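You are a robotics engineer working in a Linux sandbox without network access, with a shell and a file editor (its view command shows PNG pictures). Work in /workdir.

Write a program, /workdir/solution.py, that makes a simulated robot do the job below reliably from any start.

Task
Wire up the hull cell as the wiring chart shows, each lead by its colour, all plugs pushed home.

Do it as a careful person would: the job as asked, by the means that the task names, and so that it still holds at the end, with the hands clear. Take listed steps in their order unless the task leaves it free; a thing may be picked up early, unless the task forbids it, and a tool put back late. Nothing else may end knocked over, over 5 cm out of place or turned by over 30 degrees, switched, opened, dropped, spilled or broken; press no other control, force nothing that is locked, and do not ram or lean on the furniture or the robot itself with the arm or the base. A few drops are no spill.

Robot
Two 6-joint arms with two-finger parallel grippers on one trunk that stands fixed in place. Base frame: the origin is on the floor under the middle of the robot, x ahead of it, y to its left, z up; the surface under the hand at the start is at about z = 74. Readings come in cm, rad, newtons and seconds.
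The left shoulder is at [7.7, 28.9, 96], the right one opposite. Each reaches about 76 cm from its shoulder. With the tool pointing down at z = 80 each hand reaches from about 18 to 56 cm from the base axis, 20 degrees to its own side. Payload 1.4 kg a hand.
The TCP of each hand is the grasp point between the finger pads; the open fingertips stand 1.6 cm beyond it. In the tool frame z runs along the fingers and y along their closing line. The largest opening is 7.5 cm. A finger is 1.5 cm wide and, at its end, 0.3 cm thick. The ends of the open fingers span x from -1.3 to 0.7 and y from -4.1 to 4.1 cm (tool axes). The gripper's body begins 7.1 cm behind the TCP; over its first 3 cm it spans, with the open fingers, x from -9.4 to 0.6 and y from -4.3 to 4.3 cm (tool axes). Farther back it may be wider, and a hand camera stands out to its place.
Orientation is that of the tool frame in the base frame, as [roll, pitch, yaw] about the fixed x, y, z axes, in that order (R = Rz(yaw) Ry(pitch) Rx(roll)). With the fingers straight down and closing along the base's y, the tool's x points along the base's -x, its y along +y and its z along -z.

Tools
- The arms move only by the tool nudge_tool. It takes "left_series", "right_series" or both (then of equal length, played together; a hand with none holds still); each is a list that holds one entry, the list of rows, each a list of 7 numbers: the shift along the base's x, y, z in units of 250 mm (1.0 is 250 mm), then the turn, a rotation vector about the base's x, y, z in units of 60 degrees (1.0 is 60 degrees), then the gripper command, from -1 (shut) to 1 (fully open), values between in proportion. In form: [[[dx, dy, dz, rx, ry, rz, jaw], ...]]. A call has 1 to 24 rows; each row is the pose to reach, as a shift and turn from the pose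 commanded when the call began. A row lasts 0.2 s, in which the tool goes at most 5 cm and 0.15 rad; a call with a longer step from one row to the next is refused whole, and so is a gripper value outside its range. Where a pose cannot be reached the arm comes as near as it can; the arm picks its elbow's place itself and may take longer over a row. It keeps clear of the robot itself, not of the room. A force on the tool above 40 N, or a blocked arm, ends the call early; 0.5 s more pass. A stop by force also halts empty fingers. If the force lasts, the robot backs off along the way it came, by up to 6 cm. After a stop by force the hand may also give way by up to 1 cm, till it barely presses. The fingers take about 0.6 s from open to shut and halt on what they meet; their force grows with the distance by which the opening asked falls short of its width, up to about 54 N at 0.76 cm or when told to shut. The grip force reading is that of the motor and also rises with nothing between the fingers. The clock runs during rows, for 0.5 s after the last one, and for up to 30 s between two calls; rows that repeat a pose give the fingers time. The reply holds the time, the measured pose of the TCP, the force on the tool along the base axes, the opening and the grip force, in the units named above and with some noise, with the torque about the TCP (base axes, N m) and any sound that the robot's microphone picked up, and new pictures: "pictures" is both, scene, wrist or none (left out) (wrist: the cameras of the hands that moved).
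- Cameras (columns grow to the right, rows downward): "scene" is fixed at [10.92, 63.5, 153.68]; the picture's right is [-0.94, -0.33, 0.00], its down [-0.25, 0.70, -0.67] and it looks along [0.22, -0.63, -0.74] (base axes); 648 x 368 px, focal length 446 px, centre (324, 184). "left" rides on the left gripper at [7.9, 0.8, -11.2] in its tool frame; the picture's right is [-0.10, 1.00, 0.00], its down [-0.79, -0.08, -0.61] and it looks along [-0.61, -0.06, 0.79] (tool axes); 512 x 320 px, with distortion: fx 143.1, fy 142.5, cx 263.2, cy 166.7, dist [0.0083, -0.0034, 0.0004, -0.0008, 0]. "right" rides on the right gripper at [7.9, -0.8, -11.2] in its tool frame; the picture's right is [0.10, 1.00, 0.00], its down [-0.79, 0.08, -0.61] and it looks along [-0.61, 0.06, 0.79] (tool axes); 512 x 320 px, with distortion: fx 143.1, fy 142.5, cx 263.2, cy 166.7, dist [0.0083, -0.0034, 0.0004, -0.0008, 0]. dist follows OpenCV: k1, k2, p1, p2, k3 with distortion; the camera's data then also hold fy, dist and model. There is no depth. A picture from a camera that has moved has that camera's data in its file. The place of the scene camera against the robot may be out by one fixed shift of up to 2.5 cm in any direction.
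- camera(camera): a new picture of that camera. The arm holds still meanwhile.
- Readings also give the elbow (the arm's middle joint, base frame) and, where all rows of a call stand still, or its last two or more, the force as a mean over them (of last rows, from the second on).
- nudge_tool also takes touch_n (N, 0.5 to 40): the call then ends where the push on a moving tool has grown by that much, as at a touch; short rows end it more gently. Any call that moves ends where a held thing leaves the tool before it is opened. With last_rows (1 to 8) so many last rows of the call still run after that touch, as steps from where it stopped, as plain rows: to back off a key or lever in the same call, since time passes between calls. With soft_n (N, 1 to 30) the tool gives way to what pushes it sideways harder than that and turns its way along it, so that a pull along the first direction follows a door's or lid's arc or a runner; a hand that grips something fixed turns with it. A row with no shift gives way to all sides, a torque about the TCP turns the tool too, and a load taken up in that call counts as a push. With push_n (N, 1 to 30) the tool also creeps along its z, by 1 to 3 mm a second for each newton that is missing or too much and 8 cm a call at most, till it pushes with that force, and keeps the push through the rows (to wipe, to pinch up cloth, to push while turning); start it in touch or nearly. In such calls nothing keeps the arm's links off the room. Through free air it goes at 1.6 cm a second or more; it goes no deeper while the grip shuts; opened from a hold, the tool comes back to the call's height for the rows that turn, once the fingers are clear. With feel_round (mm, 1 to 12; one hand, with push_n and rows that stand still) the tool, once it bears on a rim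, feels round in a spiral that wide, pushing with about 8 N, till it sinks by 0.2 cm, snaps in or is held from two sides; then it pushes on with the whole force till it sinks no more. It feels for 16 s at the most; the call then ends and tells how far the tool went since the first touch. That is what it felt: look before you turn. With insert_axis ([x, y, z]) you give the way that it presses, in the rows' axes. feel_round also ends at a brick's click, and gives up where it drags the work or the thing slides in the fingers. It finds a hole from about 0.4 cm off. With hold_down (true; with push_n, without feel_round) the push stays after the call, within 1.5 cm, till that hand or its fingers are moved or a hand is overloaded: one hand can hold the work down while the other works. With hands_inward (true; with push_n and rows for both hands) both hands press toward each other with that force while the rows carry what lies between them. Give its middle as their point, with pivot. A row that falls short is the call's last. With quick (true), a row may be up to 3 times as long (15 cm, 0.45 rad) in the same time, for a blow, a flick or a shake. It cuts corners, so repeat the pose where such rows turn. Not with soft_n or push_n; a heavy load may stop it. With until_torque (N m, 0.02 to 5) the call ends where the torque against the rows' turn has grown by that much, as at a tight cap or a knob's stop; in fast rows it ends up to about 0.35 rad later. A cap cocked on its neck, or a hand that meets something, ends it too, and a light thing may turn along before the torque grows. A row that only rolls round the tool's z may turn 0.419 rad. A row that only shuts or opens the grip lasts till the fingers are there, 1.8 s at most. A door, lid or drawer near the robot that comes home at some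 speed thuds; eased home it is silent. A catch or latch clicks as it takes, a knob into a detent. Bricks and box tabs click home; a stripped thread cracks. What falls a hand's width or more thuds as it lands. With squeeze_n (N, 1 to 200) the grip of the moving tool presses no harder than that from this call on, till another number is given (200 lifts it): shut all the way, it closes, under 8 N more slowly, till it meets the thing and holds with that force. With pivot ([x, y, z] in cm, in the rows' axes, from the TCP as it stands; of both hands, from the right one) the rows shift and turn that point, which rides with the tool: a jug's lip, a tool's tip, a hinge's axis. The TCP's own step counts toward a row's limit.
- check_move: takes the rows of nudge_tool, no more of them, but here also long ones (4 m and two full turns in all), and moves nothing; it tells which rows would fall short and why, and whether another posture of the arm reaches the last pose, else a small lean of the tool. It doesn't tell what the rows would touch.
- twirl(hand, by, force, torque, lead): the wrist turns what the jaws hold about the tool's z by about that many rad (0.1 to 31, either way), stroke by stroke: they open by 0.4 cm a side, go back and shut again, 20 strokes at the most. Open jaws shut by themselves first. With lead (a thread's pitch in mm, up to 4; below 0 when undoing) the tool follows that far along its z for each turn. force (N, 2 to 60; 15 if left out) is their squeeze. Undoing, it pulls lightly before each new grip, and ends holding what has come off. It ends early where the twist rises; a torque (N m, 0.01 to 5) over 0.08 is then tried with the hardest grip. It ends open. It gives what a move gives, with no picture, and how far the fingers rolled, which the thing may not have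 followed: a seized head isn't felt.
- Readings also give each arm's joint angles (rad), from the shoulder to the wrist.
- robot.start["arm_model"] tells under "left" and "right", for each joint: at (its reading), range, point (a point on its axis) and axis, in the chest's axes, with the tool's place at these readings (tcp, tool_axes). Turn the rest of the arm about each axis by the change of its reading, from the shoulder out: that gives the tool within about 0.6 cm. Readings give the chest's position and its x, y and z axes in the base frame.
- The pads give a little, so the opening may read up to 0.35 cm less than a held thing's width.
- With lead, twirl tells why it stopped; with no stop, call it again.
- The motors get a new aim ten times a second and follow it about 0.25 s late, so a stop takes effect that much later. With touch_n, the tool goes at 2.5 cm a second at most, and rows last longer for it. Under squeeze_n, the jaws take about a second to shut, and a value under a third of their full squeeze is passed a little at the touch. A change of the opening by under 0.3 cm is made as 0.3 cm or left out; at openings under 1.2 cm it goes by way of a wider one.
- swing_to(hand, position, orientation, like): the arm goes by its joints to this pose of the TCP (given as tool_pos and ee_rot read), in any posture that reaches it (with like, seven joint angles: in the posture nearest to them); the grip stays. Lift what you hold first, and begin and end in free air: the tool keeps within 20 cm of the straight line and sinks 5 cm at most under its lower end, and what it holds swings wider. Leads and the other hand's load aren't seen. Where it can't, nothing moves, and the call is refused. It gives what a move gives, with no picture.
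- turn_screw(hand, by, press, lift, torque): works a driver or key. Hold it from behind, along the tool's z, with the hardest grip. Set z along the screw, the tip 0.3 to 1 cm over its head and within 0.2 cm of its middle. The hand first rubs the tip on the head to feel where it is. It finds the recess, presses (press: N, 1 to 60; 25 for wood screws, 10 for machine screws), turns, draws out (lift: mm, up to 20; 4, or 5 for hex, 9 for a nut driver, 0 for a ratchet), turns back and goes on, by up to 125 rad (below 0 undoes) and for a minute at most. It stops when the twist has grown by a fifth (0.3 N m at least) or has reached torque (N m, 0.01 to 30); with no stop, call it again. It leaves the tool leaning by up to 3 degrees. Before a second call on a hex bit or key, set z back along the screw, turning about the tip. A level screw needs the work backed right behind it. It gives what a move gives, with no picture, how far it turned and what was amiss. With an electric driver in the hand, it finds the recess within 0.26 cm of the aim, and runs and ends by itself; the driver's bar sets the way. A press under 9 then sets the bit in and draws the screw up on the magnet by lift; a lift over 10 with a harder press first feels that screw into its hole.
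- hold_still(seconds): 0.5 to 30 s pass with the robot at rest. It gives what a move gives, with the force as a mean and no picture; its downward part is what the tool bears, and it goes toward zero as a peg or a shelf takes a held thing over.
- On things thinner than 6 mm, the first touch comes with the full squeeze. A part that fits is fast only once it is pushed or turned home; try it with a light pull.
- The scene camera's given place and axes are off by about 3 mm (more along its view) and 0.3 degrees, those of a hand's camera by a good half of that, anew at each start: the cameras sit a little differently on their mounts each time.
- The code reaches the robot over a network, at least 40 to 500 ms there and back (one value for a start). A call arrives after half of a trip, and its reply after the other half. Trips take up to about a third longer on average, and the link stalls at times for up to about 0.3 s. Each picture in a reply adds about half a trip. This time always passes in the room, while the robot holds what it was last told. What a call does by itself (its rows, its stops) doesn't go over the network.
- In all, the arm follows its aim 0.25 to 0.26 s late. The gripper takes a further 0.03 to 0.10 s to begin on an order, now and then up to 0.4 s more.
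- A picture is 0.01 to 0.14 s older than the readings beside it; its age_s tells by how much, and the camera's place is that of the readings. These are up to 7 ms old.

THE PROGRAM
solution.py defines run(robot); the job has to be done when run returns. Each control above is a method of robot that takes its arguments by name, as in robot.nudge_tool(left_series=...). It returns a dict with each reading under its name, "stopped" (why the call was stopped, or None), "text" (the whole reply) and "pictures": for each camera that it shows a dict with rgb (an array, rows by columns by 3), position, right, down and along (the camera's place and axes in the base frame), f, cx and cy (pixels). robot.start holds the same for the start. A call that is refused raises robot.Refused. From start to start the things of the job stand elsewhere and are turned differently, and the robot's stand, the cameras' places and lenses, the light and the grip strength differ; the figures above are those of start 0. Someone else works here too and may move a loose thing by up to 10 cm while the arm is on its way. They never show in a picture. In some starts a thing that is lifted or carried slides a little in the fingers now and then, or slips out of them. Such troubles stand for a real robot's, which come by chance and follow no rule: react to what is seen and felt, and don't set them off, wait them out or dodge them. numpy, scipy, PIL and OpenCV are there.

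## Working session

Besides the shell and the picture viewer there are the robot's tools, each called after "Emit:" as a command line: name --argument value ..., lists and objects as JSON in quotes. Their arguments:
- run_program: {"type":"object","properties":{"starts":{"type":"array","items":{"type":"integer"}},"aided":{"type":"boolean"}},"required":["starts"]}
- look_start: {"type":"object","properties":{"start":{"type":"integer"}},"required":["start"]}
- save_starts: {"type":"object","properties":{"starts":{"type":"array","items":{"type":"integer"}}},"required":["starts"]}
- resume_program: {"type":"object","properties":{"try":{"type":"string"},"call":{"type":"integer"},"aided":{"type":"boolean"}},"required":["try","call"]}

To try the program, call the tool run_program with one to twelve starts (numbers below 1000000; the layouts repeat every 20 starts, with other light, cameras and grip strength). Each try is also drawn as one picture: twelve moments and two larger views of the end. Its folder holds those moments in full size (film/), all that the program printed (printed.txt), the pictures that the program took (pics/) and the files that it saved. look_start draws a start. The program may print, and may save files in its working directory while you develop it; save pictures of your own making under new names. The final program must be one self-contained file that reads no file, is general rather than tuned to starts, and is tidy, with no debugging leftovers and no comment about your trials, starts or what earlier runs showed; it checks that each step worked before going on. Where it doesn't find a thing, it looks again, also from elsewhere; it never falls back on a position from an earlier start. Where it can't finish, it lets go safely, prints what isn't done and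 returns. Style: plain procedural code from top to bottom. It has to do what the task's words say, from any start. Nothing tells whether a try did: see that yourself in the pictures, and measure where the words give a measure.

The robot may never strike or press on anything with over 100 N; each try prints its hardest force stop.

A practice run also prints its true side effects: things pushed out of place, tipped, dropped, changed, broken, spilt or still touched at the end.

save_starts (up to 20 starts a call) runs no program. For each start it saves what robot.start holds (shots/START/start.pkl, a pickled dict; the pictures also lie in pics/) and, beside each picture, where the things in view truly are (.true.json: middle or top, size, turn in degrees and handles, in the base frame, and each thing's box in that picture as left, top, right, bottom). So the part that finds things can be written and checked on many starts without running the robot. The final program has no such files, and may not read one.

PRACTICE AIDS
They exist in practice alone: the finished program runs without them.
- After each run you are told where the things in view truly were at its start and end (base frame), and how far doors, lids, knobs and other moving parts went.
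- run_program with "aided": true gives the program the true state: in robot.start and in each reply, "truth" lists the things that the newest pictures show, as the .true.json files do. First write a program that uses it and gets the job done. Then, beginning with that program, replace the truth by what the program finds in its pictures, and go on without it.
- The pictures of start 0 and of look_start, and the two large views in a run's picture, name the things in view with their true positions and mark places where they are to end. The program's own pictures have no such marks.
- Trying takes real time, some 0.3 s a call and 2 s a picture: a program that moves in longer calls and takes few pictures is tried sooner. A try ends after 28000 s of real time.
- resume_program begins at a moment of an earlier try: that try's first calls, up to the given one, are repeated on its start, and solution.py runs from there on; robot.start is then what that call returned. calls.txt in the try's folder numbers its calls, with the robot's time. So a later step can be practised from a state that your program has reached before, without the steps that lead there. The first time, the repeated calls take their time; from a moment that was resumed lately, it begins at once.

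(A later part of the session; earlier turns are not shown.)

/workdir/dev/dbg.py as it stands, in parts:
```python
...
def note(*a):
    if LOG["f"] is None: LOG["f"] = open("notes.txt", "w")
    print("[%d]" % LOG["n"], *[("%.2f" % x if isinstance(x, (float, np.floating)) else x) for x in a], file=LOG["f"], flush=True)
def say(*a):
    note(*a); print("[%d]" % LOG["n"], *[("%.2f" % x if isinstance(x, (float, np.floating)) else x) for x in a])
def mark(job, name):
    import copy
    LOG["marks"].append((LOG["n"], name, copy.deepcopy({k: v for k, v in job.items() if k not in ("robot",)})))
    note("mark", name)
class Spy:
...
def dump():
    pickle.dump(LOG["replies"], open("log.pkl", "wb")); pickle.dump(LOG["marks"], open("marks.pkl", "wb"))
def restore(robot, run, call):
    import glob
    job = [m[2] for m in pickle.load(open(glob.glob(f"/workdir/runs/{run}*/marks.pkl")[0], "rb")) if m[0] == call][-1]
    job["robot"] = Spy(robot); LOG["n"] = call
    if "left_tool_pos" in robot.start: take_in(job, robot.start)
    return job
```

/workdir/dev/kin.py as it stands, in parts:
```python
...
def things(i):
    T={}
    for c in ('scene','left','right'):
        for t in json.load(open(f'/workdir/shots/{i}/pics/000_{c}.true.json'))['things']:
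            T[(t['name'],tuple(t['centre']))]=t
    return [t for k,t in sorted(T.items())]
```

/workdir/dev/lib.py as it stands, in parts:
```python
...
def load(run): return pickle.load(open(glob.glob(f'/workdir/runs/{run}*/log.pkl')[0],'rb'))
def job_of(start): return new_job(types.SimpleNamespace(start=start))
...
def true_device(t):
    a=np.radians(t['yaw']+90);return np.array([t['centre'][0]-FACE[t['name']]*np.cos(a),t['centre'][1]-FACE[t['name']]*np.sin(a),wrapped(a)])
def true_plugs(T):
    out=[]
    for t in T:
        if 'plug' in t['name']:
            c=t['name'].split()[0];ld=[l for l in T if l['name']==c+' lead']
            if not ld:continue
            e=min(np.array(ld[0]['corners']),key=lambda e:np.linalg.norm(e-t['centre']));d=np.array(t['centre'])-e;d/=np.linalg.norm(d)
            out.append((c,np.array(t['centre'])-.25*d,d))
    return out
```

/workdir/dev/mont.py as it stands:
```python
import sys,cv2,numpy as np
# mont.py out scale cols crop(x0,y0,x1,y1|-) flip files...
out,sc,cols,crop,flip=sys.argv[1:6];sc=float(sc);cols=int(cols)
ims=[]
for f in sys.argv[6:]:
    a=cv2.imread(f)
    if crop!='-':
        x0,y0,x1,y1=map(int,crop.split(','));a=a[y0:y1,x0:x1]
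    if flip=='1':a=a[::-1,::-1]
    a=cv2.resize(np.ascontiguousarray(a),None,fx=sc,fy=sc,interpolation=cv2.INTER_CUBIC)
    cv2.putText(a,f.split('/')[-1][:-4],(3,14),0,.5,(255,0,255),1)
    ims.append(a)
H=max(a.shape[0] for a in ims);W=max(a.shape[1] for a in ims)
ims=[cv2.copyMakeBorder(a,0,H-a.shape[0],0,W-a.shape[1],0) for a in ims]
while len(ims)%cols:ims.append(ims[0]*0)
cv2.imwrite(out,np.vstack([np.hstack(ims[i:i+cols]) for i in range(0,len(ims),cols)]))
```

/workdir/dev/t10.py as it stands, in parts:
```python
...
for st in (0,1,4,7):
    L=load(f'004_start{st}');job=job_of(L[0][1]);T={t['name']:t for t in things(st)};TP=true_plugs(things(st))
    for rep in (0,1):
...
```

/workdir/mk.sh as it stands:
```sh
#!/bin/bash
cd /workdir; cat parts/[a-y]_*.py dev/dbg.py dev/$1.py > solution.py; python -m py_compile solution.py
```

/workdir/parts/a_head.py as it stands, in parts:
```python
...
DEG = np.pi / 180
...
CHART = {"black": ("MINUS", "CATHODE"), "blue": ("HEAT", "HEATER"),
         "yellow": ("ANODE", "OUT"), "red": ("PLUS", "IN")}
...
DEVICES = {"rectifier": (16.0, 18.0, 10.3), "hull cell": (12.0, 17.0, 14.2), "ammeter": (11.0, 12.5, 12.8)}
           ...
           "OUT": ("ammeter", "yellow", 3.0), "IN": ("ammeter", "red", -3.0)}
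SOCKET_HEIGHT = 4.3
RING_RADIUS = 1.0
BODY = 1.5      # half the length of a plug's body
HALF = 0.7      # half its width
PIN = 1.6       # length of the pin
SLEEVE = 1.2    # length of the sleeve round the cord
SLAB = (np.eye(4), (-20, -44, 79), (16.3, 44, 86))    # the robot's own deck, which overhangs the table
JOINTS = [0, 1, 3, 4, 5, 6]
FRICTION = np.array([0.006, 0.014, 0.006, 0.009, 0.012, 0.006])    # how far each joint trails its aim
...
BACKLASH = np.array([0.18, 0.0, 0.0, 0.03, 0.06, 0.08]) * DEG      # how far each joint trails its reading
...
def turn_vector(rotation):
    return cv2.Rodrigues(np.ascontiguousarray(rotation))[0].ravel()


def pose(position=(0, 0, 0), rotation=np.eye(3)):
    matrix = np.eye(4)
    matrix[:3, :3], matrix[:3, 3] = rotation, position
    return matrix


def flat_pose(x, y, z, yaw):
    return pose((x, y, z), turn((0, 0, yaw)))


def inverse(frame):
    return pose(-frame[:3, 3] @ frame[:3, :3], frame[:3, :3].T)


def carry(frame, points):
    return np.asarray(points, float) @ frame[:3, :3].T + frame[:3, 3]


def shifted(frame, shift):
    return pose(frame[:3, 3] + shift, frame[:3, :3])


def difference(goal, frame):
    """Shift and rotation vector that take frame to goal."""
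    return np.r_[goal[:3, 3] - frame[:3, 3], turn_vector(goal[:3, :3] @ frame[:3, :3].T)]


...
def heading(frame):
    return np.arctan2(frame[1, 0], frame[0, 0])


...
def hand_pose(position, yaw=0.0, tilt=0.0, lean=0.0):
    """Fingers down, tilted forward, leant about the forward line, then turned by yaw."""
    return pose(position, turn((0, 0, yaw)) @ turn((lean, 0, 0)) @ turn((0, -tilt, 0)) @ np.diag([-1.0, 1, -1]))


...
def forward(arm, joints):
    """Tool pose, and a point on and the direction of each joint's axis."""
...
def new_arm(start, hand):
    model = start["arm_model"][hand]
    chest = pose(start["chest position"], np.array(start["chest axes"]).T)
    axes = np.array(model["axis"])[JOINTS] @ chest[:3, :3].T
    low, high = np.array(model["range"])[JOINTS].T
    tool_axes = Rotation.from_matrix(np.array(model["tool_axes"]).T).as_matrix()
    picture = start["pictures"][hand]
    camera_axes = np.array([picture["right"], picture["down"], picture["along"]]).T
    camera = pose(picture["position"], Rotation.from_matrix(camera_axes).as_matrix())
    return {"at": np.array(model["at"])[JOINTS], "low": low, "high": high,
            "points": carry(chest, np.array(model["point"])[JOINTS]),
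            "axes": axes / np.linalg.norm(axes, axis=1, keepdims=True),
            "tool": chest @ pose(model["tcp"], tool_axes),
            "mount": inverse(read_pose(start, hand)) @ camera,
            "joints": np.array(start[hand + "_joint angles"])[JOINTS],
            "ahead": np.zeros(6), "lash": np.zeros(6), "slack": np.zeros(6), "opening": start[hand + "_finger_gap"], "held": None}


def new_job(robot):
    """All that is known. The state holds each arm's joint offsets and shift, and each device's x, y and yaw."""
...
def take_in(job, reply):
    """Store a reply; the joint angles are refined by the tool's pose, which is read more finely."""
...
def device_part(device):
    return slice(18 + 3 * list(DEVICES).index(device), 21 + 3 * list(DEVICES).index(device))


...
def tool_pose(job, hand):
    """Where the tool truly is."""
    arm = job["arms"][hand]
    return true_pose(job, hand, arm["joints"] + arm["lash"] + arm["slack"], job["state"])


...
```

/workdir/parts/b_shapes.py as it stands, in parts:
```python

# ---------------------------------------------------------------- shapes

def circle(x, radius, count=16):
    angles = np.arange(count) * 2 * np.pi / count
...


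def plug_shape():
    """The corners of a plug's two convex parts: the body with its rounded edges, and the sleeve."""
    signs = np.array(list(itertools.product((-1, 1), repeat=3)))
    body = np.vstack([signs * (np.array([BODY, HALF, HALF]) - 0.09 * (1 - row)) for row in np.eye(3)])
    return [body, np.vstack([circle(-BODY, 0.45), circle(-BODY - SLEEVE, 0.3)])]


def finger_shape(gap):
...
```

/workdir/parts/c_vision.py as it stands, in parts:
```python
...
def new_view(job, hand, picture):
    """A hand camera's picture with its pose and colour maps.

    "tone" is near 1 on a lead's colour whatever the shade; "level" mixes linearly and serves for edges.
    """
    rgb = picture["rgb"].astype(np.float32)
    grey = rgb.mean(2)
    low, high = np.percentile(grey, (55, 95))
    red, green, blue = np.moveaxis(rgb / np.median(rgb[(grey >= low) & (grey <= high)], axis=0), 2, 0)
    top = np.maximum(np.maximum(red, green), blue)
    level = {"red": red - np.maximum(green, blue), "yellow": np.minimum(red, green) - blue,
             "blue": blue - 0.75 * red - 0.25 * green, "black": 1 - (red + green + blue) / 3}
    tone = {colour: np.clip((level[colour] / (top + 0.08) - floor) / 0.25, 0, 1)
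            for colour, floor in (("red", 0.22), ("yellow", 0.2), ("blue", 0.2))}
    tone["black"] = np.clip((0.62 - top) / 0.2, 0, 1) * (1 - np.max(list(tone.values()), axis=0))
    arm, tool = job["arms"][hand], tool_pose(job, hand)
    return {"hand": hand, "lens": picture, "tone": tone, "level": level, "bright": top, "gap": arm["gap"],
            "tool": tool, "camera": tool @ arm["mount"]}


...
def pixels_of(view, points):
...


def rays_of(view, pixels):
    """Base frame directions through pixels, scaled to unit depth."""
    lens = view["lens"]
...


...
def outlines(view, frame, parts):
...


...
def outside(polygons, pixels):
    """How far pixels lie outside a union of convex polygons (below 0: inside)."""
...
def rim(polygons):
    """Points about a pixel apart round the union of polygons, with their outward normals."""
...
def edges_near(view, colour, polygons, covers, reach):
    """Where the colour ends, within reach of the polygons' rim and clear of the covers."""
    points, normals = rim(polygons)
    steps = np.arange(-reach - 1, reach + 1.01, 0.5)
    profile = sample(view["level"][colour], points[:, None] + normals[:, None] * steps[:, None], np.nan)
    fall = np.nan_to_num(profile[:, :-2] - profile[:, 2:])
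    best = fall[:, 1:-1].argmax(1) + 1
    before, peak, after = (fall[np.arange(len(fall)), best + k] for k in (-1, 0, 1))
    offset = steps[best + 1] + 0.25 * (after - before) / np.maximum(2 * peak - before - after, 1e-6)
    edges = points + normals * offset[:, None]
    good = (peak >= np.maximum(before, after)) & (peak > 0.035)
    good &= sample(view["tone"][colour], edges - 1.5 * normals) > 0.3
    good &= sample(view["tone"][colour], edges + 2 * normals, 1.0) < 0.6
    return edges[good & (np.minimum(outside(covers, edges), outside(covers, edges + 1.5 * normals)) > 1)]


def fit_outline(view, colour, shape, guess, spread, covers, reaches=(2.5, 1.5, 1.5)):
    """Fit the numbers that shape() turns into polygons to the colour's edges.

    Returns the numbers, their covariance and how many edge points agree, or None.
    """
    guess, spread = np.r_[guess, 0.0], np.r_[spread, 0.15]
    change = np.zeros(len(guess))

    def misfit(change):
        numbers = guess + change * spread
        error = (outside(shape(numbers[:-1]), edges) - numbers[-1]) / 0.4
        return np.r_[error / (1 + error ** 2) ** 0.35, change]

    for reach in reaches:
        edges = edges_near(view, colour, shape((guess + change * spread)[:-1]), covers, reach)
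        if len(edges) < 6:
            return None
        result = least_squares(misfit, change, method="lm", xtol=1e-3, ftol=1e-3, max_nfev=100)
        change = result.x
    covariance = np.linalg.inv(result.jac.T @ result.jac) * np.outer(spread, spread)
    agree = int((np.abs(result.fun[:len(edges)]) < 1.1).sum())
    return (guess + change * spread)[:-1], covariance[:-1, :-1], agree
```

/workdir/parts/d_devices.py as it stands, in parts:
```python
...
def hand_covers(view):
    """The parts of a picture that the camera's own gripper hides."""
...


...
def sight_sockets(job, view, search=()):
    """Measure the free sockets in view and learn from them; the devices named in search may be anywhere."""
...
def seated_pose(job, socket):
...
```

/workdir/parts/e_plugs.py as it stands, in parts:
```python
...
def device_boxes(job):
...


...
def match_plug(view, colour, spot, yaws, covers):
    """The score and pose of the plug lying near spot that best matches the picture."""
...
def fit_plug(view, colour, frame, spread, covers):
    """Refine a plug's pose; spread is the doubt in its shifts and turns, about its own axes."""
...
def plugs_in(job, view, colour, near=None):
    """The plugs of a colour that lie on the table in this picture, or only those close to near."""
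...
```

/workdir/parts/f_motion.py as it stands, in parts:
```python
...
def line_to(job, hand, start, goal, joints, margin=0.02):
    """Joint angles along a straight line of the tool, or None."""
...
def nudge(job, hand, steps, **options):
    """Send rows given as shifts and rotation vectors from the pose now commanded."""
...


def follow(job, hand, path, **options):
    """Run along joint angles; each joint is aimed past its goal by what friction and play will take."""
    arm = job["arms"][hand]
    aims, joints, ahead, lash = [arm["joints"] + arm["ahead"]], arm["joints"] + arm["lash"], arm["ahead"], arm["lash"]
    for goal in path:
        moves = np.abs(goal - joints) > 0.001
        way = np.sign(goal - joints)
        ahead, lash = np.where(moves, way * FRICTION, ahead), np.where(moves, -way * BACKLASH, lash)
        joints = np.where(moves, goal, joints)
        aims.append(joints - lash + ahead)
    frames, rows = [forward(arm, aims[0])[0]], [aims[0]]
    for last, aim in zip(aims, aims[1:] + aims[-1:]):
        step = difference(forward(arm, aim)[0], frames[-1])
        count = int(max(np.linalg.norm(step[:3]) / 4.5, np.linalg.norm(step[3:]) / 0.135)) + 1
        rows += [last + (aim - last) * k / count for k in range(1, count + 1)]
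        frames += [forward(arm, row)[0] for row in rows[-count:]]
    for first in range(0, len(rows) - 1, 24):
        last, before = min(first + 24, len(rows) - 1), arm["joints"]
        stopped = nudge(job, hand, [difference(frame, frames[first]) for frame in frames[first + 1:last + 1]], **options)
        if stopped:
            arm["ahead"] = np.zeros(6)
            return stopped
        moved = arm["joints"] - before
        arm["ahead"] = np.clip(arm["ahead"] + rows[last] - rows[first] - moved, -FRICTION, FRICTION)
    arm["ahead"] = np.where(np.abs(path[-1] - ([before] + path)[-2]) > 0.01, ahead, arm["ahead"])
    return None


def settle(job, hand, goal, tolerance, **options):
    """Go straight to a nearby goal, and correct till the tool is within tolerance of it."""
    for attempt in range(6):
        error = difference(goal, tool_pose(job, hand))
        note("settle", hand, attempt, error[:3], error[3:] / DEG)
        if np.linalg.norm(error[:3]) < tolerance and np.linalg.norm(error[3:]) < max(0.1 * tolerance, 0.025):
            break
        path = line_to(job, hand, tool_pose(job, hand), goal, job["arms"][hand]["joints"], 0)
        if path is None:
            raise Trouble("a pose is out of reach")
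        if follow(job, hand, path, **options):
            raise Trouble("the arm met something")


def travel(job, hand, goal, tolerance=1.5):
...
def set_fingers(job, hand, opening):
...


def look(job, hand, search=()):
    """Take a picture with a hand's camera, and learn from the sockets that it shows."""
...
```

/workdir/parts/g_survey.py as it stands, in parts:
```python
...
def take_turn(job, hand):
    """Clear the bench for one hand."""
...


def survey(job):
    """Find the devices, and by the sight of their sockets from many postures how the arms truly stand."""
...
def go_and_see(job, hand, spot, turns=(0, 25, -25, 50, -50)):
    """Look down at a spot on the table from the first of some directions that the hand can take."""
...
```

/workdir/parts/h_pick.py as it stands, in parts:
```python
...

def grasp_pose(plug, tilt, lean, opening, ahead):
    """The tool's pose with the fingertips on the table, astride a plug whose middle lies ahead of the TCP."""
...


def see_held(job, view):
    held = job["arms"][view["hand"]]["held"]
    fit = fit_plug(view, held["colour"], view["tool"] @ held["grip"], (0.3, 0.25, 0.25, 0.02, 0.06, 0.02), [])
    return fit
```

```bash
cd /workdir; tail -2 runs/011_start1/calls.txt; cat > dev/x3.py <<'EOF'
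def rel(job, hand, socket):
    d = inverse(seated_pose(job, socket)) @ tool_pose(job, hand) @ job["arms"][hand]["held"]["grip"]
    return np.r_[d[:3, 3], turn_vector(d[:3, :3]) / DEG], carry(d, (BODY + PIN, 0, 0))[1:]
def tp(job, c):
    r = job["robot"].camera(camera="scene")
    return [(t["centre"], t.get("tilt")) for t in r["truth"] if t["name"] == c + " plug" and t["centre"][2] > 76]
def run(robot):
    job = restore(robot, "011", 81)
    try:
        hand, colour, socket = "left", "yellow", "ANODE"; arm = job["arms"][hand]
        axis = seated_pose(job, socket)[:3, 0]
        say(rel(job, hand, socket))
        for f in (3, 8, 15, 25):
            nudge(job, hand, [np.zeros(6)] * 12, push_n=f, insert_axis=axis.tolist())
            say(f, rel(job, hand, socket), job["reply"]["left_ft_force"], job["reply"]["stopped"], tp(job, colour)); note(job["reply"]["text"])
        say(job["reply"]["text"][:900])
        job["robot"].camera(camera=hand)
    except Exception: say(traceback.format_exc())
    finally: dump()
EOF
./mk.sh x3
```

```text
80 116.3 s camera
81 116.6 s camera
```

Emit:
resume_program --try "011_start1" --call 81 --aided true

```text
start 1: the program ran to its end; ended at 128 s after 9 calls; force stops 0; side effects: hc yellow lead b is still touched; picture: runs/012_start1/film.png
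truly, at the start (base frame, cm): red lead middle [36.9, 5.2, 74.4]; red plug middle [39.9, 32.6, 74.7], turned 93.0 degrees; red plug middle [31.5, -21.9, 74.7], turned 44.0 degrees; yellow lead middle [35.9, -3.8, 74.3]; yellow plug middle [33.2, 15.7, 74.7], turned 152.0 degrees; yellow plug middle [36.3, -23.4, 74.7], turned 79.0 degrees; black lead middle [38.9, -0.6, 74.4]; black plug middle [34.7, 22.5, 74.7], turned 102.0 degrees; black plug middle [40.5, -24.3, 74.7], turned 93.0 degrees; blue lead middle [45.7, 1.5, 74.3]; blue plug middle [46.0, 25.2, 74.7], turned 94.0 degrees; blue plug middle [45.6, -22.2, 74.7], turned 92.0 degrees; ammeter middle [59.3, -23.9, 80.4], turned -111.0 degrees; rectifier middle [61.2, 17.7, 79.1], turned -84.0 degrees; green specimen middle [43.5, 41.0, 75.2], turned 58.0 degrees; hull cell middle [61.0, -3.6, 81.1], turned -88.0 degrees
truly, at the end (base frame, cm): red lead middle [36.8, 5.1, 74.4]; red plug middle [39.8, 32.5, 74.7], turned 86.0 degrees; red plug middle [31.4, -22.1, 74.7], turned 68.0 degrees; yellow lead middle [38.5, 1.0, 75.7]; yellow plug middle [32.7, 18.5, 74.7], turned 9.0 degrees; yellow plug middle [52.9, -9.2, 78.6], turned -24.0 degrees; black lead middle [38.6, -0.6, 74.4]; black plug middle [34.6, 22.7, 74.7], turned -13.0 degrees; black plug middle [40.5, -24.3, 74.7], turned 91.0 degrees; blue lead middle [45.7, 1.5, 74.3]; blue plug middle [46.0, 25.2, 74.7], turned 94.0 degrees; blue plug middle [45.6, -22.2, 74.7], turned 92.0 degrees; hull cell middle [61.0, -3.6, 81.1], turned -88.0 degrees; ammeter middle [59.3, -23.9, 80.4], turned -111.0 degrees; rectifier middle [61.2, 17.7, 79.1], turned -84.0 degrees; wiring chart middle [81.2, -2.9, 91.8], turned -88.0 degrees
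[81] (array([-2.46, -0.1 ,  0.05, -0.23, -0.14,  0.1 ]), array([-0.09,  0.05]))
[83] 3 (array([-0.43,  0.12, -0.09, -0.16,  1.  ,  0.24]), array([ 0.13, -0.15])) [-6.7, 6.6, 0.3] None [([52.5, -9.3, 78.3], 88)]
[85] 8 (array([-0.01,  0.26, -0.09,  2.78,  3.86, -1.21]), array([ 0.2, -0.3])) [-16.9, 10.9, 3.9] None [([52.8, -9.2, 78.4], 85)]
[87] 15 (array([ 0.61, -0.01,  0.07,  5.09,  7.84, -3.24]), array([-0.17, -0.36])) [-14.6, 2.3, 8.7] None [([52.9, -9.2, 78.6], 81)]
[89] 25 (array([ 0.7 , -0.07,  0.13,  4.8 ,  7.93, -3.37]), array([-0.23, -0.3 ])) [-10.4, -2.2, 9.5] None [([52.9, -9.2, 78.6], 81)]
[89] time: 127.3
left_tool_pos: [53.17, -9.96, 80.08]
left_ee_rot: [3.135, 0.66, 3.117]
left_ft_force: [-10.4, -2.2, 9.5]
left_moment: [0.16, -0.23, 0.26]
left_finger_gap: 1.29
left_grip_force: 52.5
left_joint angles: [0.778, 1.421, 0.0, 0.295, 0.916, 2.011, 0.641]
left_elbow: [26.01, 10.31, 100.01]
left hand out of reach, approached as far as the arm can: row 1 (row 1: the arm is stretched; short by 0.0 cm and 0.0 rad)
right_tool_pos: [26.45, -43.98, 101.04]
right_ee_rot: [3.107, -0.049, -2.76]
right_ft_force: [-1.1, 2.1, -1.7]
right_moment: [0.03, -0.08, -0.04]
right_finger_gap: 7.49
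right_grip_force: 0.0
right_joint angles: [-0.457, 0.068, 0.0, 1.646, 1.487, 1.585, -0.838]
right_elbow: [9.39, -31.7, 122.3]
left joints allow a turn about the tool's z of: [0.0, -1.396]
chest position: [-0.04, 0.02, 96.02]
chest axes: [[1.0, 0.0, 0.0005], [0.0, 1.0, -0.0001], [-0.0005, 0.0001, 1.0]]
```

```bash
cd /workdir; cat >> dev/dbg.py <<'EOF'
def rel(job, hand, socket):
    d = inverse(seated_pose(job, socket)) @ tool_pose(job, hand) @ job["arms"][hand]["held"]["grip"]
    return np.r_[d[:3, 3], turn_vector(d[:3, :3]) / DEG, carry(d, (BODY + PIN, 0, 0))[1:]]
def tp(job, c, z=76, cam="scene"):
    r = job["robot"].camera(camera=cam)
    return [(t["centre"], t.get("tilt")) for t in r["truth"] if t["name"] == c + " plug" and t["centre"][2] > z]
EOF
cat > dev/x3.py <<'EOF'
def run(robot):
    job = restore(robot, "011", 81)
    try:
        hand, colour, socket = "left", "yellow", "ANODE"; arm = job["arms"][hand]
        job["arms"]["left"]["held"] = None
        global obstacles
        obstacles = lambda job, hand: device_boxes(job) + [SLAB]
        travel(job, "right", hand_pose((40, -31, 88), 50 * DEG, 35 * DEG))
        v = look(job, "right"); mark(job, "side")
        travel(job, "right", hand_pose((43, -24, 81), 55 * DEG, 45 * DEG))
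        v = look(job, "right"); mark(job, "side")
        set_fingers(job, "left", 3); say(tp(job, colour))
        t = tool_pose(job, "left")
        settle(job, "left", shifted(t, (-12, 8, 12)), 1); say(tp(job, colour, 70))
        v = look(job, "right"); mark(job, "side")
    except Exception: say(traceback.format_exc())
    finally: dump()
EOF
./mk.sh x3
```

```text
(no output)
```

Emit:
resume_program --try "012_start1" --call 89 --aided true

```text
start 1: the program ran to its end; ended at 140 s after 10 calls; force stops 0; side effects: none; picture: runs/013_start1/film.png
truly, at the start (base frame, cm): red lead middle [36.9, 5.2, 74.4]; red plug middle [39.9, 32.6, 74.7], turned 93.0 degrees; red plug middle [31.5, -21.9, 74.7], turned 44.0 degrees; yellow lead middle [35.9, -3.8, 74.3]; yellow plug middle [33.2, 15.7, 74.7], turned 152.0 degrees; yellow plug middle [36.3, -23.4, 74.7], turned 79.0 degrees; black lead middle [38.9, -0.6, 74.4]; black plug middle [34.7, 22.5, 74.7], turned 102.0 degrees; black plug middle [40.5, -24.3, 74.7], turned 93.0 degrees; blue lead middle [45.7, 1.5, 74.3]; blue plug middle [46.0, 25.2, 74.7], turned 94.0 degrees; blue plug middle [45.6, -22.2, 74.7], turned 92.0 degrees; ammeter middle [59.3, -23.9, 80.4], turned -111.0 degrees; rectifier middle [61.2, 17.7, 79.1], turned -84.0 degrees; green specimen middle [43.5, 41.0, 75.2], turned 58.0 degrees; hull cell middle [61.0, -3.6, 81.1], turned -88.0 degrees
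truly, at the end (base frame, cm): red lead middle [36.7, 5.1, 74.4]; red plug middle [39.8, 32.5, 74.7], turned 88.0 degrees; red plug middle [31.4, -22.1, 74.7], turned 74.0 degrees; yellow lead middle [38.3, 0.9, 74.5]; yellow plug middle [32.7, 18.6, 74.7], turned -5.0 degrees; yellow plug middle [52.7, -9.4, 76.9], turned -150.0 degrees; black lead middle [38.6, -0.6, 74.4]; black plug middle [34.6, 22.7, 74.7], turned -19.0 degrees; black plug middle [40.5, -24.3, 74.7], turned 91.0 degrees; blue lead middle [45.7, 1.5, 74.3]; blue plug middle [46.0, 25.2, 74.7], turned 92.0 degrees; blue plug middle [45.6, -22.2, 74.7], turned 100.0 degrees; ammeter middle [59.3, -23.9, 80.4], turned -111.0 degrees; hull cell middle [61.1, -3.6, 81.1], turned -87.0 degrees; rectifier middle [61.2, 17.7, 79.1], turned -84.0 degrees; wiring chart middle [81.2, -2.9, 91.8], turned -88.0 degrees
[87] [([52.7, -9.4, 76.9], 112)]
[90] [([32.7, 18.6, 74.7], 90), ([52.7, -9.4, 76.9], 112)]
```

```bash
cd /workdir; ls runs/013_start1/pics/*.png | tail -6; python dev/mont.py tmp/a.png 2.5 2 106,30,406,230 1 $(ls runs/013_start1/pics/*_right.png | tail -3) $(ls runs/012_start1/pics/*_left.png | tail -1)
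```

```text
runs/013_start1/pics/114_scene.png
runs/013_start1/pics/116_right.png
runs/013_start1/pics/118_right.png
runs/013_start1/pics/121_scene.png
runs/013_start1/pics/124_scene.png
runs/013_start1/pics/125_right.png
```

View /workdir/tmp/a.png

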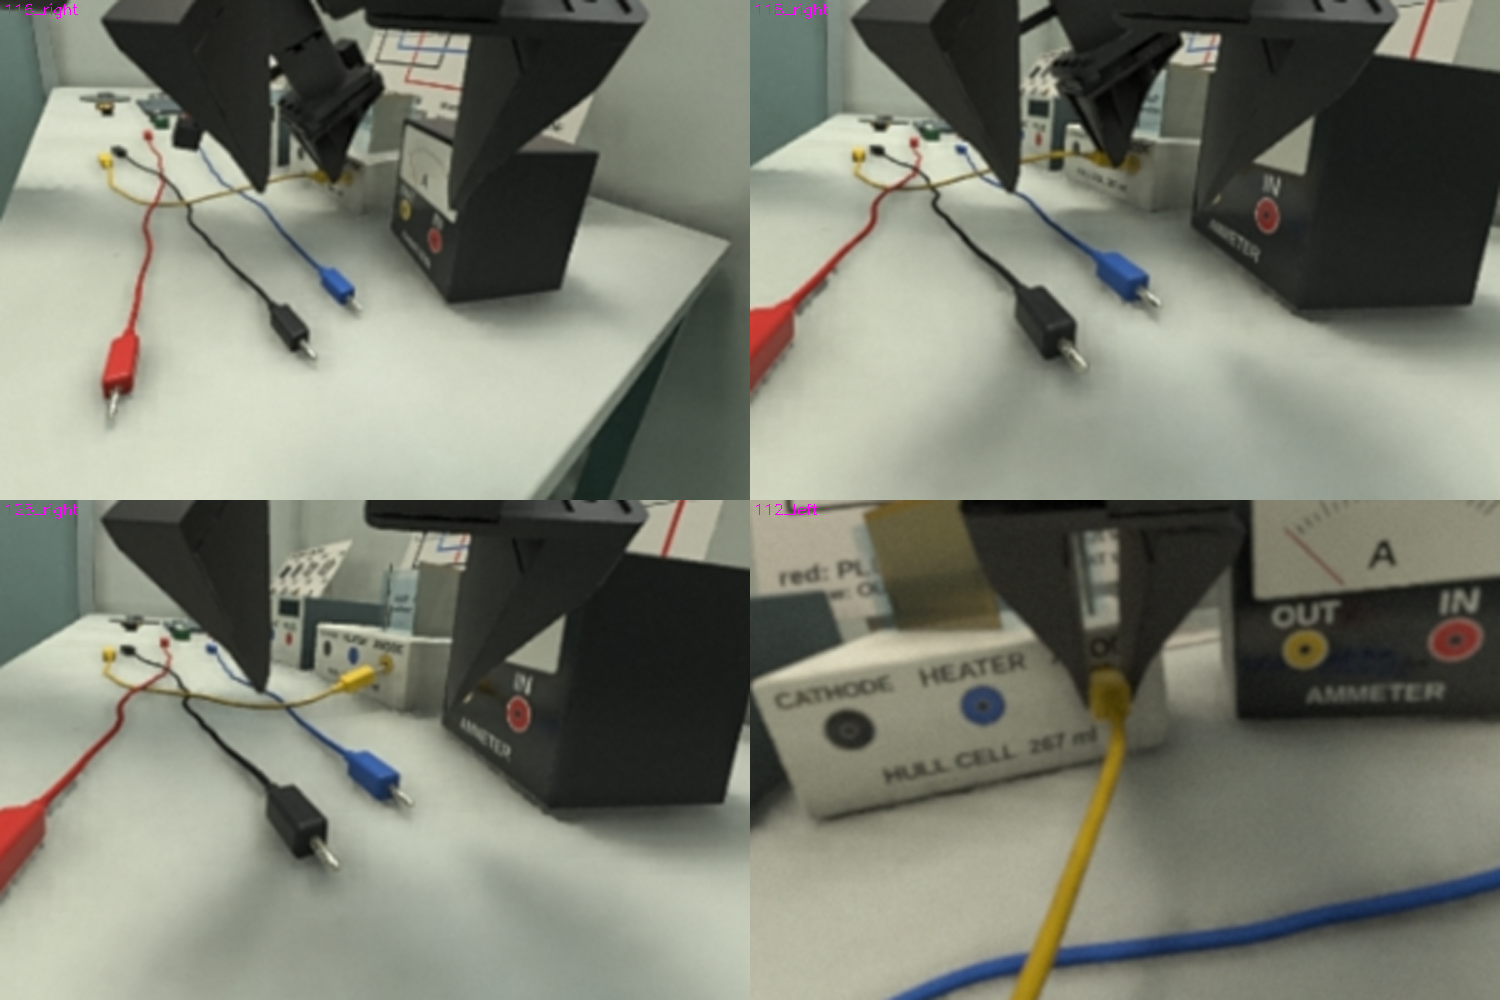

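```bash
cd /workdir/dev; sed -i 's/^SOCKET_HEIGHT = 4.3/SOCKET_HEIGHT = 4.2/' ../parts/a_head.py; cat > t13.py <<'EOF'
import lib,time
from lib import *
D=[]
for st in (0,1,4,7):
    L=load(f'004_start{st}');job=job_of(L[0][1]);T={t['name']:t for t in things(st)};TP=true_plugs(things(st))
    for rep in (0,1):
      k=0
      for t,r in L[1:]:
        take_in(job,r)
        if not r.get('pictures'):continue
        k+=1
        if rep==0 and (k-1)%19 not in (0,2,4,6,7,10,13):continue
        h=t;v=new_view(job,h,r['pictures'][h]);sight_sockets(job,v,DEVICES if rep==0 else ())
        if rep==0:continue
        A=np.array([job['state'][device_part(d)][:2] for d in DEVICES]);B=np.array([true_device(T[d])[:2] for d in DEVICES])
        a,b=A-A.mean(0),B-B.mean(0);th=np.arctan2(np.cross(np.c_[a,[0]*3],np.c_[b,[0]*3])[:,2].sum(),(a*b).sum());G=flat_pose(*B.mean(0),0,th)@flat_pose(*-A.mean(0),0,0)
        for c,X,d in TP:
            F=inverse(G)@flat_pose(*X,np.arctan2(d[1],d[0]));u=pixels_of(v,F[:3,3]);dist=np.linalg.norm(F[:3,3]-v['camera'][:3,3])
            if dist>30 or (F[:3,3]-v['camera'][:3,3])@v['camera'][:3,2]<6 or not(30<u[0]<480 and 25<u[1]<295) or outside(hand_covers(v),u[None])[0]<15:continue
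            s,f=match_plug(v,c,F[:3,3],[heading(F)],[])
            if s<.7:continue
            f=pose(f[:3,3],F[:3,:3]);sh=pixels_of(v,f[:3,3])-u
            for _ in range(2):
                P=[p+sh for p in outlines(v,F,plug_shape())];E=edges_near(v,c,P,[],2)
                if len(E)<15:break
                sh=least_squares(lambda x:outside([p-sh+x for p in P],E),sh,loss='soft_l1',f_scale=.4).x
            if len(E)>=20:D.append((st,c,{k:v[k] for k in('lens','camera')},F,E,sh,dist))
pickle.dump(D,open('../tmp/D.pkl','wb'));print(len(D))
EOF
python t13.py; cat > t14.py <<'EOF'
from lib import *
D=pickle.load(open('../tmp/D.pkl','rb'))
def shape(p):
    b,hw,hz,r,s0,s1,sl=p[:7];signs=np.array(list(itertools.product((-1,1),repeat=3)))
    return [np.vstack([signs*(np.array([b,hw,hz])-r*(1-row)) for row in np.eye(3)]),np.vstack([circle(-b,s0),circle(-b-sl,s1)])]
for c in CHART:
  DD=[d for d in D if d[1]==c]
  for free in (0,1):
    def res(p):
        S=shape(p);out=[]
        for st,cc,v,F,E,sh,dist in DD:
            P=outlines(v,F,S);e=outside([q+sh for q in P],E)-p[7]*free
            g=np.c_[outside([q+sh+(.01,0) for q in P],E),outside([q+sh+(0,.01) for q in P],E)]-(e+p[7]*free)[:,None]
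            out.append(e-g@np.linalg.lstsq(g,e,rcond=None)[0])
        return np.r_[np.concatenate(out),(p[:7]-p0[:7])*[1,1,1,30,3,3,10]]
    p0=np.array([1.5,.7,.7,.09,.45,.3,1.2,0]);R=least_squares(res,p0,loss='soft_l1',f_scale=.3,diff_step=None,x_scale=.1,max_nfev=12)
    print(c,len(DD),R.x,'rms',np.median(np.abs(R.fun))*1.48)
  E=[]
  for st,cc,v,F,Ed,sh,dist in DD:
    ray=rays_of(v,[pixels_of(v,F[:3,3])+sh])[0];eye=v['camera'][:3,3];X=eye+ray*np.linalg.norm(F[:2,3]-eye[:2])/np.linalg.norm(ray[:2]);E.append(X[2]-F[2,3])
  print('  z err',np.percentile(E,(10,50,90)))
EOF
python t14.py
```

```text
138
black 42 [ 1.36  0.45  0.45 -0.15  0.5   0.24  1.39  0.  ] rms 0.27109823688313234
black 42 [ 1.56  0.66  0.68  0.13  0.49  0.27  1.17 -0.25] rms 0.2595539991588333
  z err [-0.04  0.04  0.19]
blue 56 [1.52 0.65 0.64 0.15 0.45 0.23 1.14 0.  ] rms 0.29980612258237926
blue 56 [ 1.58  0.7   0.71  0.17  0.51  0.28  1.13 -0.63] rms 0.28531198776649946
  z err [0.01 0.08 0.19]
yellow 29 [1.49 0.61 0.64 0.06 0.48 0.21 1.33 0.  ] rms 0.407252584421941
yellow 29 [ 1.6   0.7   0.72  0.16  0.5   0.29  1.23 -0.82] rms 0.37614700425795417
  z err [0.04 0.14 0.33]
red 11 [1.53 0.65 0.62 0.13 0.44 0.19 1.51 0.  ] rms 0.4090772221458361
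red 11 [ 1.61  0.71  0.71  0.17  0.52  0.25  1.5  -0.79] rms 0.3862404906367834
  z err [0.05 0.13 0.41]
```

```bash
cd /workdir/dev; sed -i 's/^BODY = 1.5 /BODY = 1.6 /; s/^PIN = 1.6 /PIN = 1.4 /' ../parts/a_head.py; sed -i 's/0\.09 \* (1 - row)/0.15 * (1 - row)/; s/circle(-BODY, 0.45), circle(-BODY - SLEEVE, 0.3)/circle(-BODY, 0.5), circle(-BODY - SLEEVE, 0.28)/' ../parts/b_shapes.py; sed -i 's/-\.25\*d,d/-.1*d,d/' lib.py; cat > t15.py <<'EOF'
from lib import *
D=pickle.load(open('../tmp/D.pkl','rb'))
def maps(rgb,mode):
    rgb=rgb.astype(np.float32);grey=rgb.mean(2);low,high=np.percentile(grey,(55,95))
    n=rgb/np.median(rgb[(grey>=low)&(grey<=high)],axis=0)
    red,green,blue=np.moveaxis(n,2,0);top=n.max(2)
    def lev(red,green,blue):return {"red": red - np.maximum(green, blue), "yellow": np.minimum(red, green) - blue,"blue": blue - 0.75 * red - 0.25 * green, "black": 1 - (red + green + blue) / 3}
    level=lev(red,green,blue)
    tone={c:np.clip((level[c]/(top+.08)-f)/.25,0,1) for c,f in (("red",.22),("yellow",.2),("blue",.2))}
    tone['black']=np.clip((0.68-top)/.24,0,1)*(1-np.max(list(tone.values()),axis=0))
    if mode==1:level={c:level[c]/(top+.08) if c!='black' else level[c] for c in level}
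    if mode==2:level=lev(*np.moveaxis(n**2.2,2,0))
    if mode==3:level={c:level[c]/(top+.3) if c!='black' else level[c] for c in level}
    if mode==4:level={c:level[c]/(n.mean(2)+.2) if c!='black' else level[c] for c in level}
    return tone,level
for mode in range(5):
    R={c:[] for c in CHART}
    for st,c,v,F,E,sh,dist in D:
        v=dict(v);v['tone'],v['level']=maps(v['lens']['rgb'],mode);P=[p+sh for p in outlines(v,F,plug_shape())]
        E=edges_near(v,c,P,[],2)
        if len(E)<15:continue
        r=least_squares(lambda x:outside([p+x[:2] for p in P],E)-x[2],np.zeros(3),loss='soft_l1',f_scale=.4)
        ray=rays_of(v,[pixels_of(v,F[:3,3])+sh+r.x[:2]])[0];eye=v['camera'][:3,3];X=eye+ray*np.linalg.norm(F[:2,3]-eye[:2])/np.linalg.norm(ray[:2])
        R[c].append((r.x[2],np.median(np.abs(r.fun))*1.48,len(E)/len(rim(P)[0]),X[2]-F[2,3]))
    print(mode,*['%s %s sd %.2f'%(c,np.median(R[c],0),np.std(R[c],0)[0]) for c in R])
EOF
python t15.py
```

```text
0 black [-0.5   0.22  0.88  0.06] sd 0.20 blue [-0.7   0.27  0.96  0.09] sd 0.11 yellow [-0.77  0.33  0.92  0.19] sd 0.12 red [-0.74  0.36  0.89  0.19] sd 0.12
1 black [-0.5   0.22  0.88  0.06] sd 0.20 blue [-0.69  0.25  0.97  0.07] sd 0.14 yellow [-0.58  0.39  0.94  0.2 ] sd 0.16 red [-0.67  0.32  0.94  0.17] sd 0.17
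2 black [-0.2   0.25  0.88  0.05] sd 0.19 blue [0.28 0.31 0.73 0.13] sd 0.31 yellow [-0.33  0.42  0.79  0.22] sd 0.21 red [0.15 0.33 0.78 0.2 ] sd 0.17
3 black [-0.5   0.22  0.88  0.06] sd 0.20 blue [-0.69  0.24  0.97  0.07] sd 0.13 yellow [-0.62  0.36  0.95  0.21] sd 0.14 red [-0.66  0.31  0.95  0.17] sd 0.16
4 black [-0.5   0.22  0.88  0.06] sd 0.20 blue [-0.88  0.24  0.97  0.07] sd 0.16 yellow [-0.85  0.35  0.93  0.2 ] sd 0.14 red [-1.01  0.35  0.92  0.18] sd 0.17
```

```bash
cd /workdir; python - <<'EOF'
s=open('parts/a_head.py').read()
s=s.replace('''"ahead": np.zeros(6), "lash"''','''"aim": np.array(start[hand + "_joint angles"])[JOINTS], "lash"''')
open('parts/a_head.py','w').write(s)
s=open('parts/c_vision.py').read()
s=s.replace("np.r_[guess, 0.0], np.r_[spread, 0.15]","np.r_[guess, -0.6], np.r_[spread, 0.25]    # the last number: blur makes things look smaller")
s=s.replace("np.clip((0.62 - top) / 0.2, 0, 1)","np.clip((0.66 - top) / 0.24, 0, 1)")
s=s.replace('''edges + 2 * normals, 1.0) < 0.6''','''edges + 2 * normals, 1.0) < (0.9 if colour == "black" else 0.6)''')
open('parts/c_vision.py','w').write(s)
s=open('parts/f_motion.py').read()
a=s.index('def follow');b=s.index('def settle')
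s=s[:a]+'''def drive(job, hand, aims, **options):
    """Give the joints these aims one after another. Returns why the arm stopped early, or None."""
    arm = job["arms"][hand]
    rows, frames = [arm["aim"]], [forward(arm, arm["aim"])[0]]
    for aim in aims + aims[-1:]:
        step, last = difference(forward(arm, aim)[0], frames[-1]), rows[-1]
        count = int(max(np.linalg.norm(step[:3]) / 4.5, np.linalg.norm(step[3:]) / 0.135)) + 1
        rows += [last + (aim - last) * k / count for k in range(1, count + 1)]
        frames += [forward(arm, row)[0] for row in rows[-count:]]
    for first in range(0, len(rows) - 1, 24):
        stopped = nudge(job, hand, [difference(frame, frames[first]) for frame in frames[first + 1:first + 25]], **options)
        if stopped:
            arm["aim"] = arm["joints"]
            return stopped
    arm["aim"] = aims[-1]
    return None


def follow(job, hand, path, pressing=False, **options):
    """Run along joint angles; each joint is aimed past its goal by what friction and play will take."""
    arm = job["arms"][hand]
    aims, joints, lead = [], arm["joints"] + arm["lash"], arm["aim"] - arm["joints"] - arm["lash"]
    for goal in path:
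        moves = (np.abs(goal - joints) > 0.0015) | (np.abs(lead) > 2 * (FRICTION + BACKLASH))
        lead = np.where(moves, np.sign(goal - joints) * (FRICTION + BACKLASH), lead)
        joints = np.where(moves, goal, joints)
        aims.append(joints + lead)
    before = arm["joints"], arm["aim"]
    stopped = drive(job, hand, aims, **options)
    note("lag", hand, (arm["aim"] - before[1]) * 1e3, (arm["joints"] - before[0]) * 1e3, (arm["aim"] - arm["joints"]) * 1e3)
    if not pressing:
        arm["aim"] = arm["joints"] + np.clip(arm["aim"] - arm["joints"], -1.5 * FRICTION, 1.5 * FRICTION)
    return stopped


'''+s[b:]
open('parts/f_motion.py','w').write(s)
EOF
cat > dev/x2.py <<'EOF'
def grab(job, hand, colour, near, tilt=46 * DEG, lean=0.0, opening=3.5, ahead=1.9):
    arm = job["arms"][hand]
    take_turn(job, hand)
    v = go_and_see(job, hand, np.r_[near, 74.7]); plug = plugs_in(job, v, colour, np.r_[near, 74.7])[0]; say(plug["pose"][:3, 3], heading(plug["pose"]) / DEG, plug["share"])
    for fw, up, spread in ((3, 9, (0.6, 0.6, 0.15, 0.03, 0.04, 0.2)), (0, 2, (0.15, 0.6, 0.4, 0.03, 0.04, 0.1))):
        travel(job, hand, shifted(grasp_pose(plug["pose"], tilt, lean, opening, ahead - fw), (0, 0, up)), 0.5)
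        v = look(job, hand)
        s, f = match_plug(v, colour, np.r_[plug["pose"][:2, 3], 74.7], heading(plug["pose"]) + np.arange(-20, 21, 10) * DEG, hand_covers(v))
        if up < 3: say("  matched", f[:3, 3]); f = plug["pose"]
        plug = fit_plug(v, colour, f, spread, hand_covers(v)); say(s, plug["pose"][:3, 3], heading(plug["pose"]) / DEG, plug["share"], plug["doubt"])
    goal = grasp_pose(plug["pose"], tilt, lean, opening, ahead)
    arm["opening"] = opening
    settle(job, hand, shifted(goal, (0, 0, 1.0)), 0.25)
    follow(job, hand, line_to(job, hand, tool_pose(job, hand), shifted(goal, (0, 0, -0.3)), arm["joints"]), True)
    say("down", difference(goal, tool_pose(job, hand)))
    look(job, hand)
    set_fingers(job, hand, 0); say("gap", arm["gap"])
    tool = tool_pose(job, hand)
    grip = inverse(grasp_pose(plug["pose"], tilt, lean, opening, (plug["pose"][:3, 3] - tool[:3, 3]) @ plug["pose"][:3, 0])) @ flat_pose(*plug["pose"][:2, 3], 74.7, heading(plug["pose"]))
    arm["held"] = {"colour": colour, "grip": grip, "anchor": None}
    look(job, hand)
    settle(job, hand, shifted(goal, (0, 0, 6)), 0.8)
    v = look(job, hand); fit = see_held(job, v)
    arm["held"]["grip"] = inverse(v["tool"]) @ fit["pose"]; say("held", (inverse(grip) @ arm["held"]["grip"])[:3, 3], fit["share"], fit["doubt"], arm["gap"]); mark(job, "held")
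def run(robot):
    job = new_job(Spy(robot))
    try:
        survey(job); mark(job, "surveyed"); say(job["state"][18:])
        hand, colour, socket = "left", "blue", "HEAT"
        grab(job, hand, colour, (36.8, -20.9)); arm = job["arms"][hand]
        for d, dz in ((6, 0), (0.8, -1.7), (0.8, 0)):
            goal = seated_pose(job, socket) @ pose((-PIN - d, 0, dz)) @ inverse(arm["held"]["grip"])
            (travel if d > 1 else settle)(job, hand, goal, 0.15 if d < 1 else 0.6); v = look(job, hand); fit = see_held(job, v)
            say(d, dz, list(v["sighting"][3]), (inverse(seated_pose(job, socket)) @ fit["pose"])[:3, 3], (inverse(v["tool"] @ arm["held"]["grip"]) @ fit["pose"])[:3, 3], tp(job, colour)); mark(job, "stand")
    except Exception: say(traceback.format_exc())
    finally: dump()
EOF
sed -i 's/(0.3, 0.25, 0.25, 0.02, 0.06, 0.02)/(0.1, 0.25, 0.25, 0.02, 0.06, 0.02)/' parts/h_pick.py; ./mk.sh x2
```

```text
(no output)
```

Emit:
run_program --starts '[0]' --aided true

```text
start 0: the program ran to its end; ended at 92 s after 62 calls; force stops 0; side effects: hc blue lead b is still touched; picture: runs/014_start0/film.png
truly, at the start (base frame, cm): red lead middle [19.5, -0.8, 74.3]; red plug middle [18.5, 26.9, 74.7], turned 66.0 degrees; red plug middle [20.2, -28.5, 74.7], turned 100.0 degrees; yellow lead middle [23.6, 3.4, 74.3]; yellow plug middle [23.0, 23.1, 74.7], turned 125.0 degrees; yellow plug middle [24.3, -16.3, 74.7], turned 102.0 degrees; black lead middle [43.1, 14.0, 74.3]; black plug middle [46.4, 37.5, 74.7], turned 7.0 degrees; black plug middle [39.7, -9.4, 74.7], turned 56.0 degrees; blue lead middle [35.3, 2.8, 74.3]; blue plug middle [34.0, 26.4, 74.7], turned 97.0 degrees; blue plug middle [36.8, -20.9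, 74.7], turned 95.0 degrees; ammeter middle [49.6, -18.4, 80.4], turned -106.0 degrees; rectifier middle [54.1, 21.0, 79.1], turned -87.0 degrees; hull cell middle [53.6, 1.4, 81.1], turned -91.0 degrees; green specimen middle [33.5, 46.0, 75.2], turned 58.0 degrees
truly, at the end (base frame, cm): red lead middle [19.4, -0.8, 74.3]; red plug middle [18.5, 26.9, 74.7], turned 27.0 degrees; red plug middle [20.2, -28.5, 74.7], turned 100.0 degrees; yellow lead middle [22.1, 3.4, 74.3]; yellow plug middle [22.2, 22.7, 74.7], turned 40.0 degrees; yellow plug middle [24.4, -16.1, 74.7], turned 100.0 degrees; black lead middle [43.1, 14.0, 74.3]; black plug middle [46.4, 37.5, 74.7], turned 7.0 degrees; black plug middle [39.7, -9.4, 74.7], turned 56.0 degrees; blue lead middle [28.5, 19.2, 75.1]; blue plug middle [35.2, 31.7, 74.7], turned 55.0 degrees; blue plug middle [42.4, 20.3, 78.3], turned 116.0 degrees; rectifier middle [54.1, 21.0, 79.1], turned -87.0 degrees; hull cell middle [53.6, 1.4, 81.1], turned -91.0 degrees; green specimen middle [40.5, 46.0, 75.2], turned -53.0 degrees; green specimen middle [33.5, 46.0, 75.2], turned 58.0 degrees
[31] [ 45.92  20.39   0.05  47.33   1.34  -0.02  43.99 -17.08  -0.28]
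[36] [ 36.49 -20.8   74.73] -87.21 0.87
[38] 0.99 [ 36.45 -20.89  74.67] -86.90 0.93 [0.12 0.01 0.12 0.02 0.02 0.  ]
[40]   matched [ 36.47 -20.31  74.7 ]
[40] 0.95 [ 36.44 -20.89  74.65] -86.89 0.71 [0.14 0.02 0.06 0.02 0.02 0.01]
[42] down [-0.15  0.19 -0.14  0.01  0.01 -0.  ]
[44] gap 1.28
[47] held [-0.01  0.1  -0.17] 0.71 [0.1  0.01 0.03 0.02 0.01 0.01] 1.28
[50] 6 0 ['MINUS', 'PLUS', 'CATHODE', 'HEATER', 'ANODE', 'OUT'] [-6.97 -0.06  0.75] [-0.    0.01  0.12] [([37.7, 20.0, 78.8], 91)]
[57] 0.80 -1.70 ['MINUS', 'PLUS', 'CATHODE', 'HEATER', 'ANODE'] [-2.1   0.09 -1.55] [-0.01  0.01 -0.03] [([42.5, 20.4, 76.7], 90)]
[62] 0.80 0 ['MINUS', 'PLUS', 'CATHODE', 'HEATER', 'ANODE'] [-2.19  0.03  0.34] [0.02 0.04 0.24] [([42.4, 20.3, 78.3], 90)]
```

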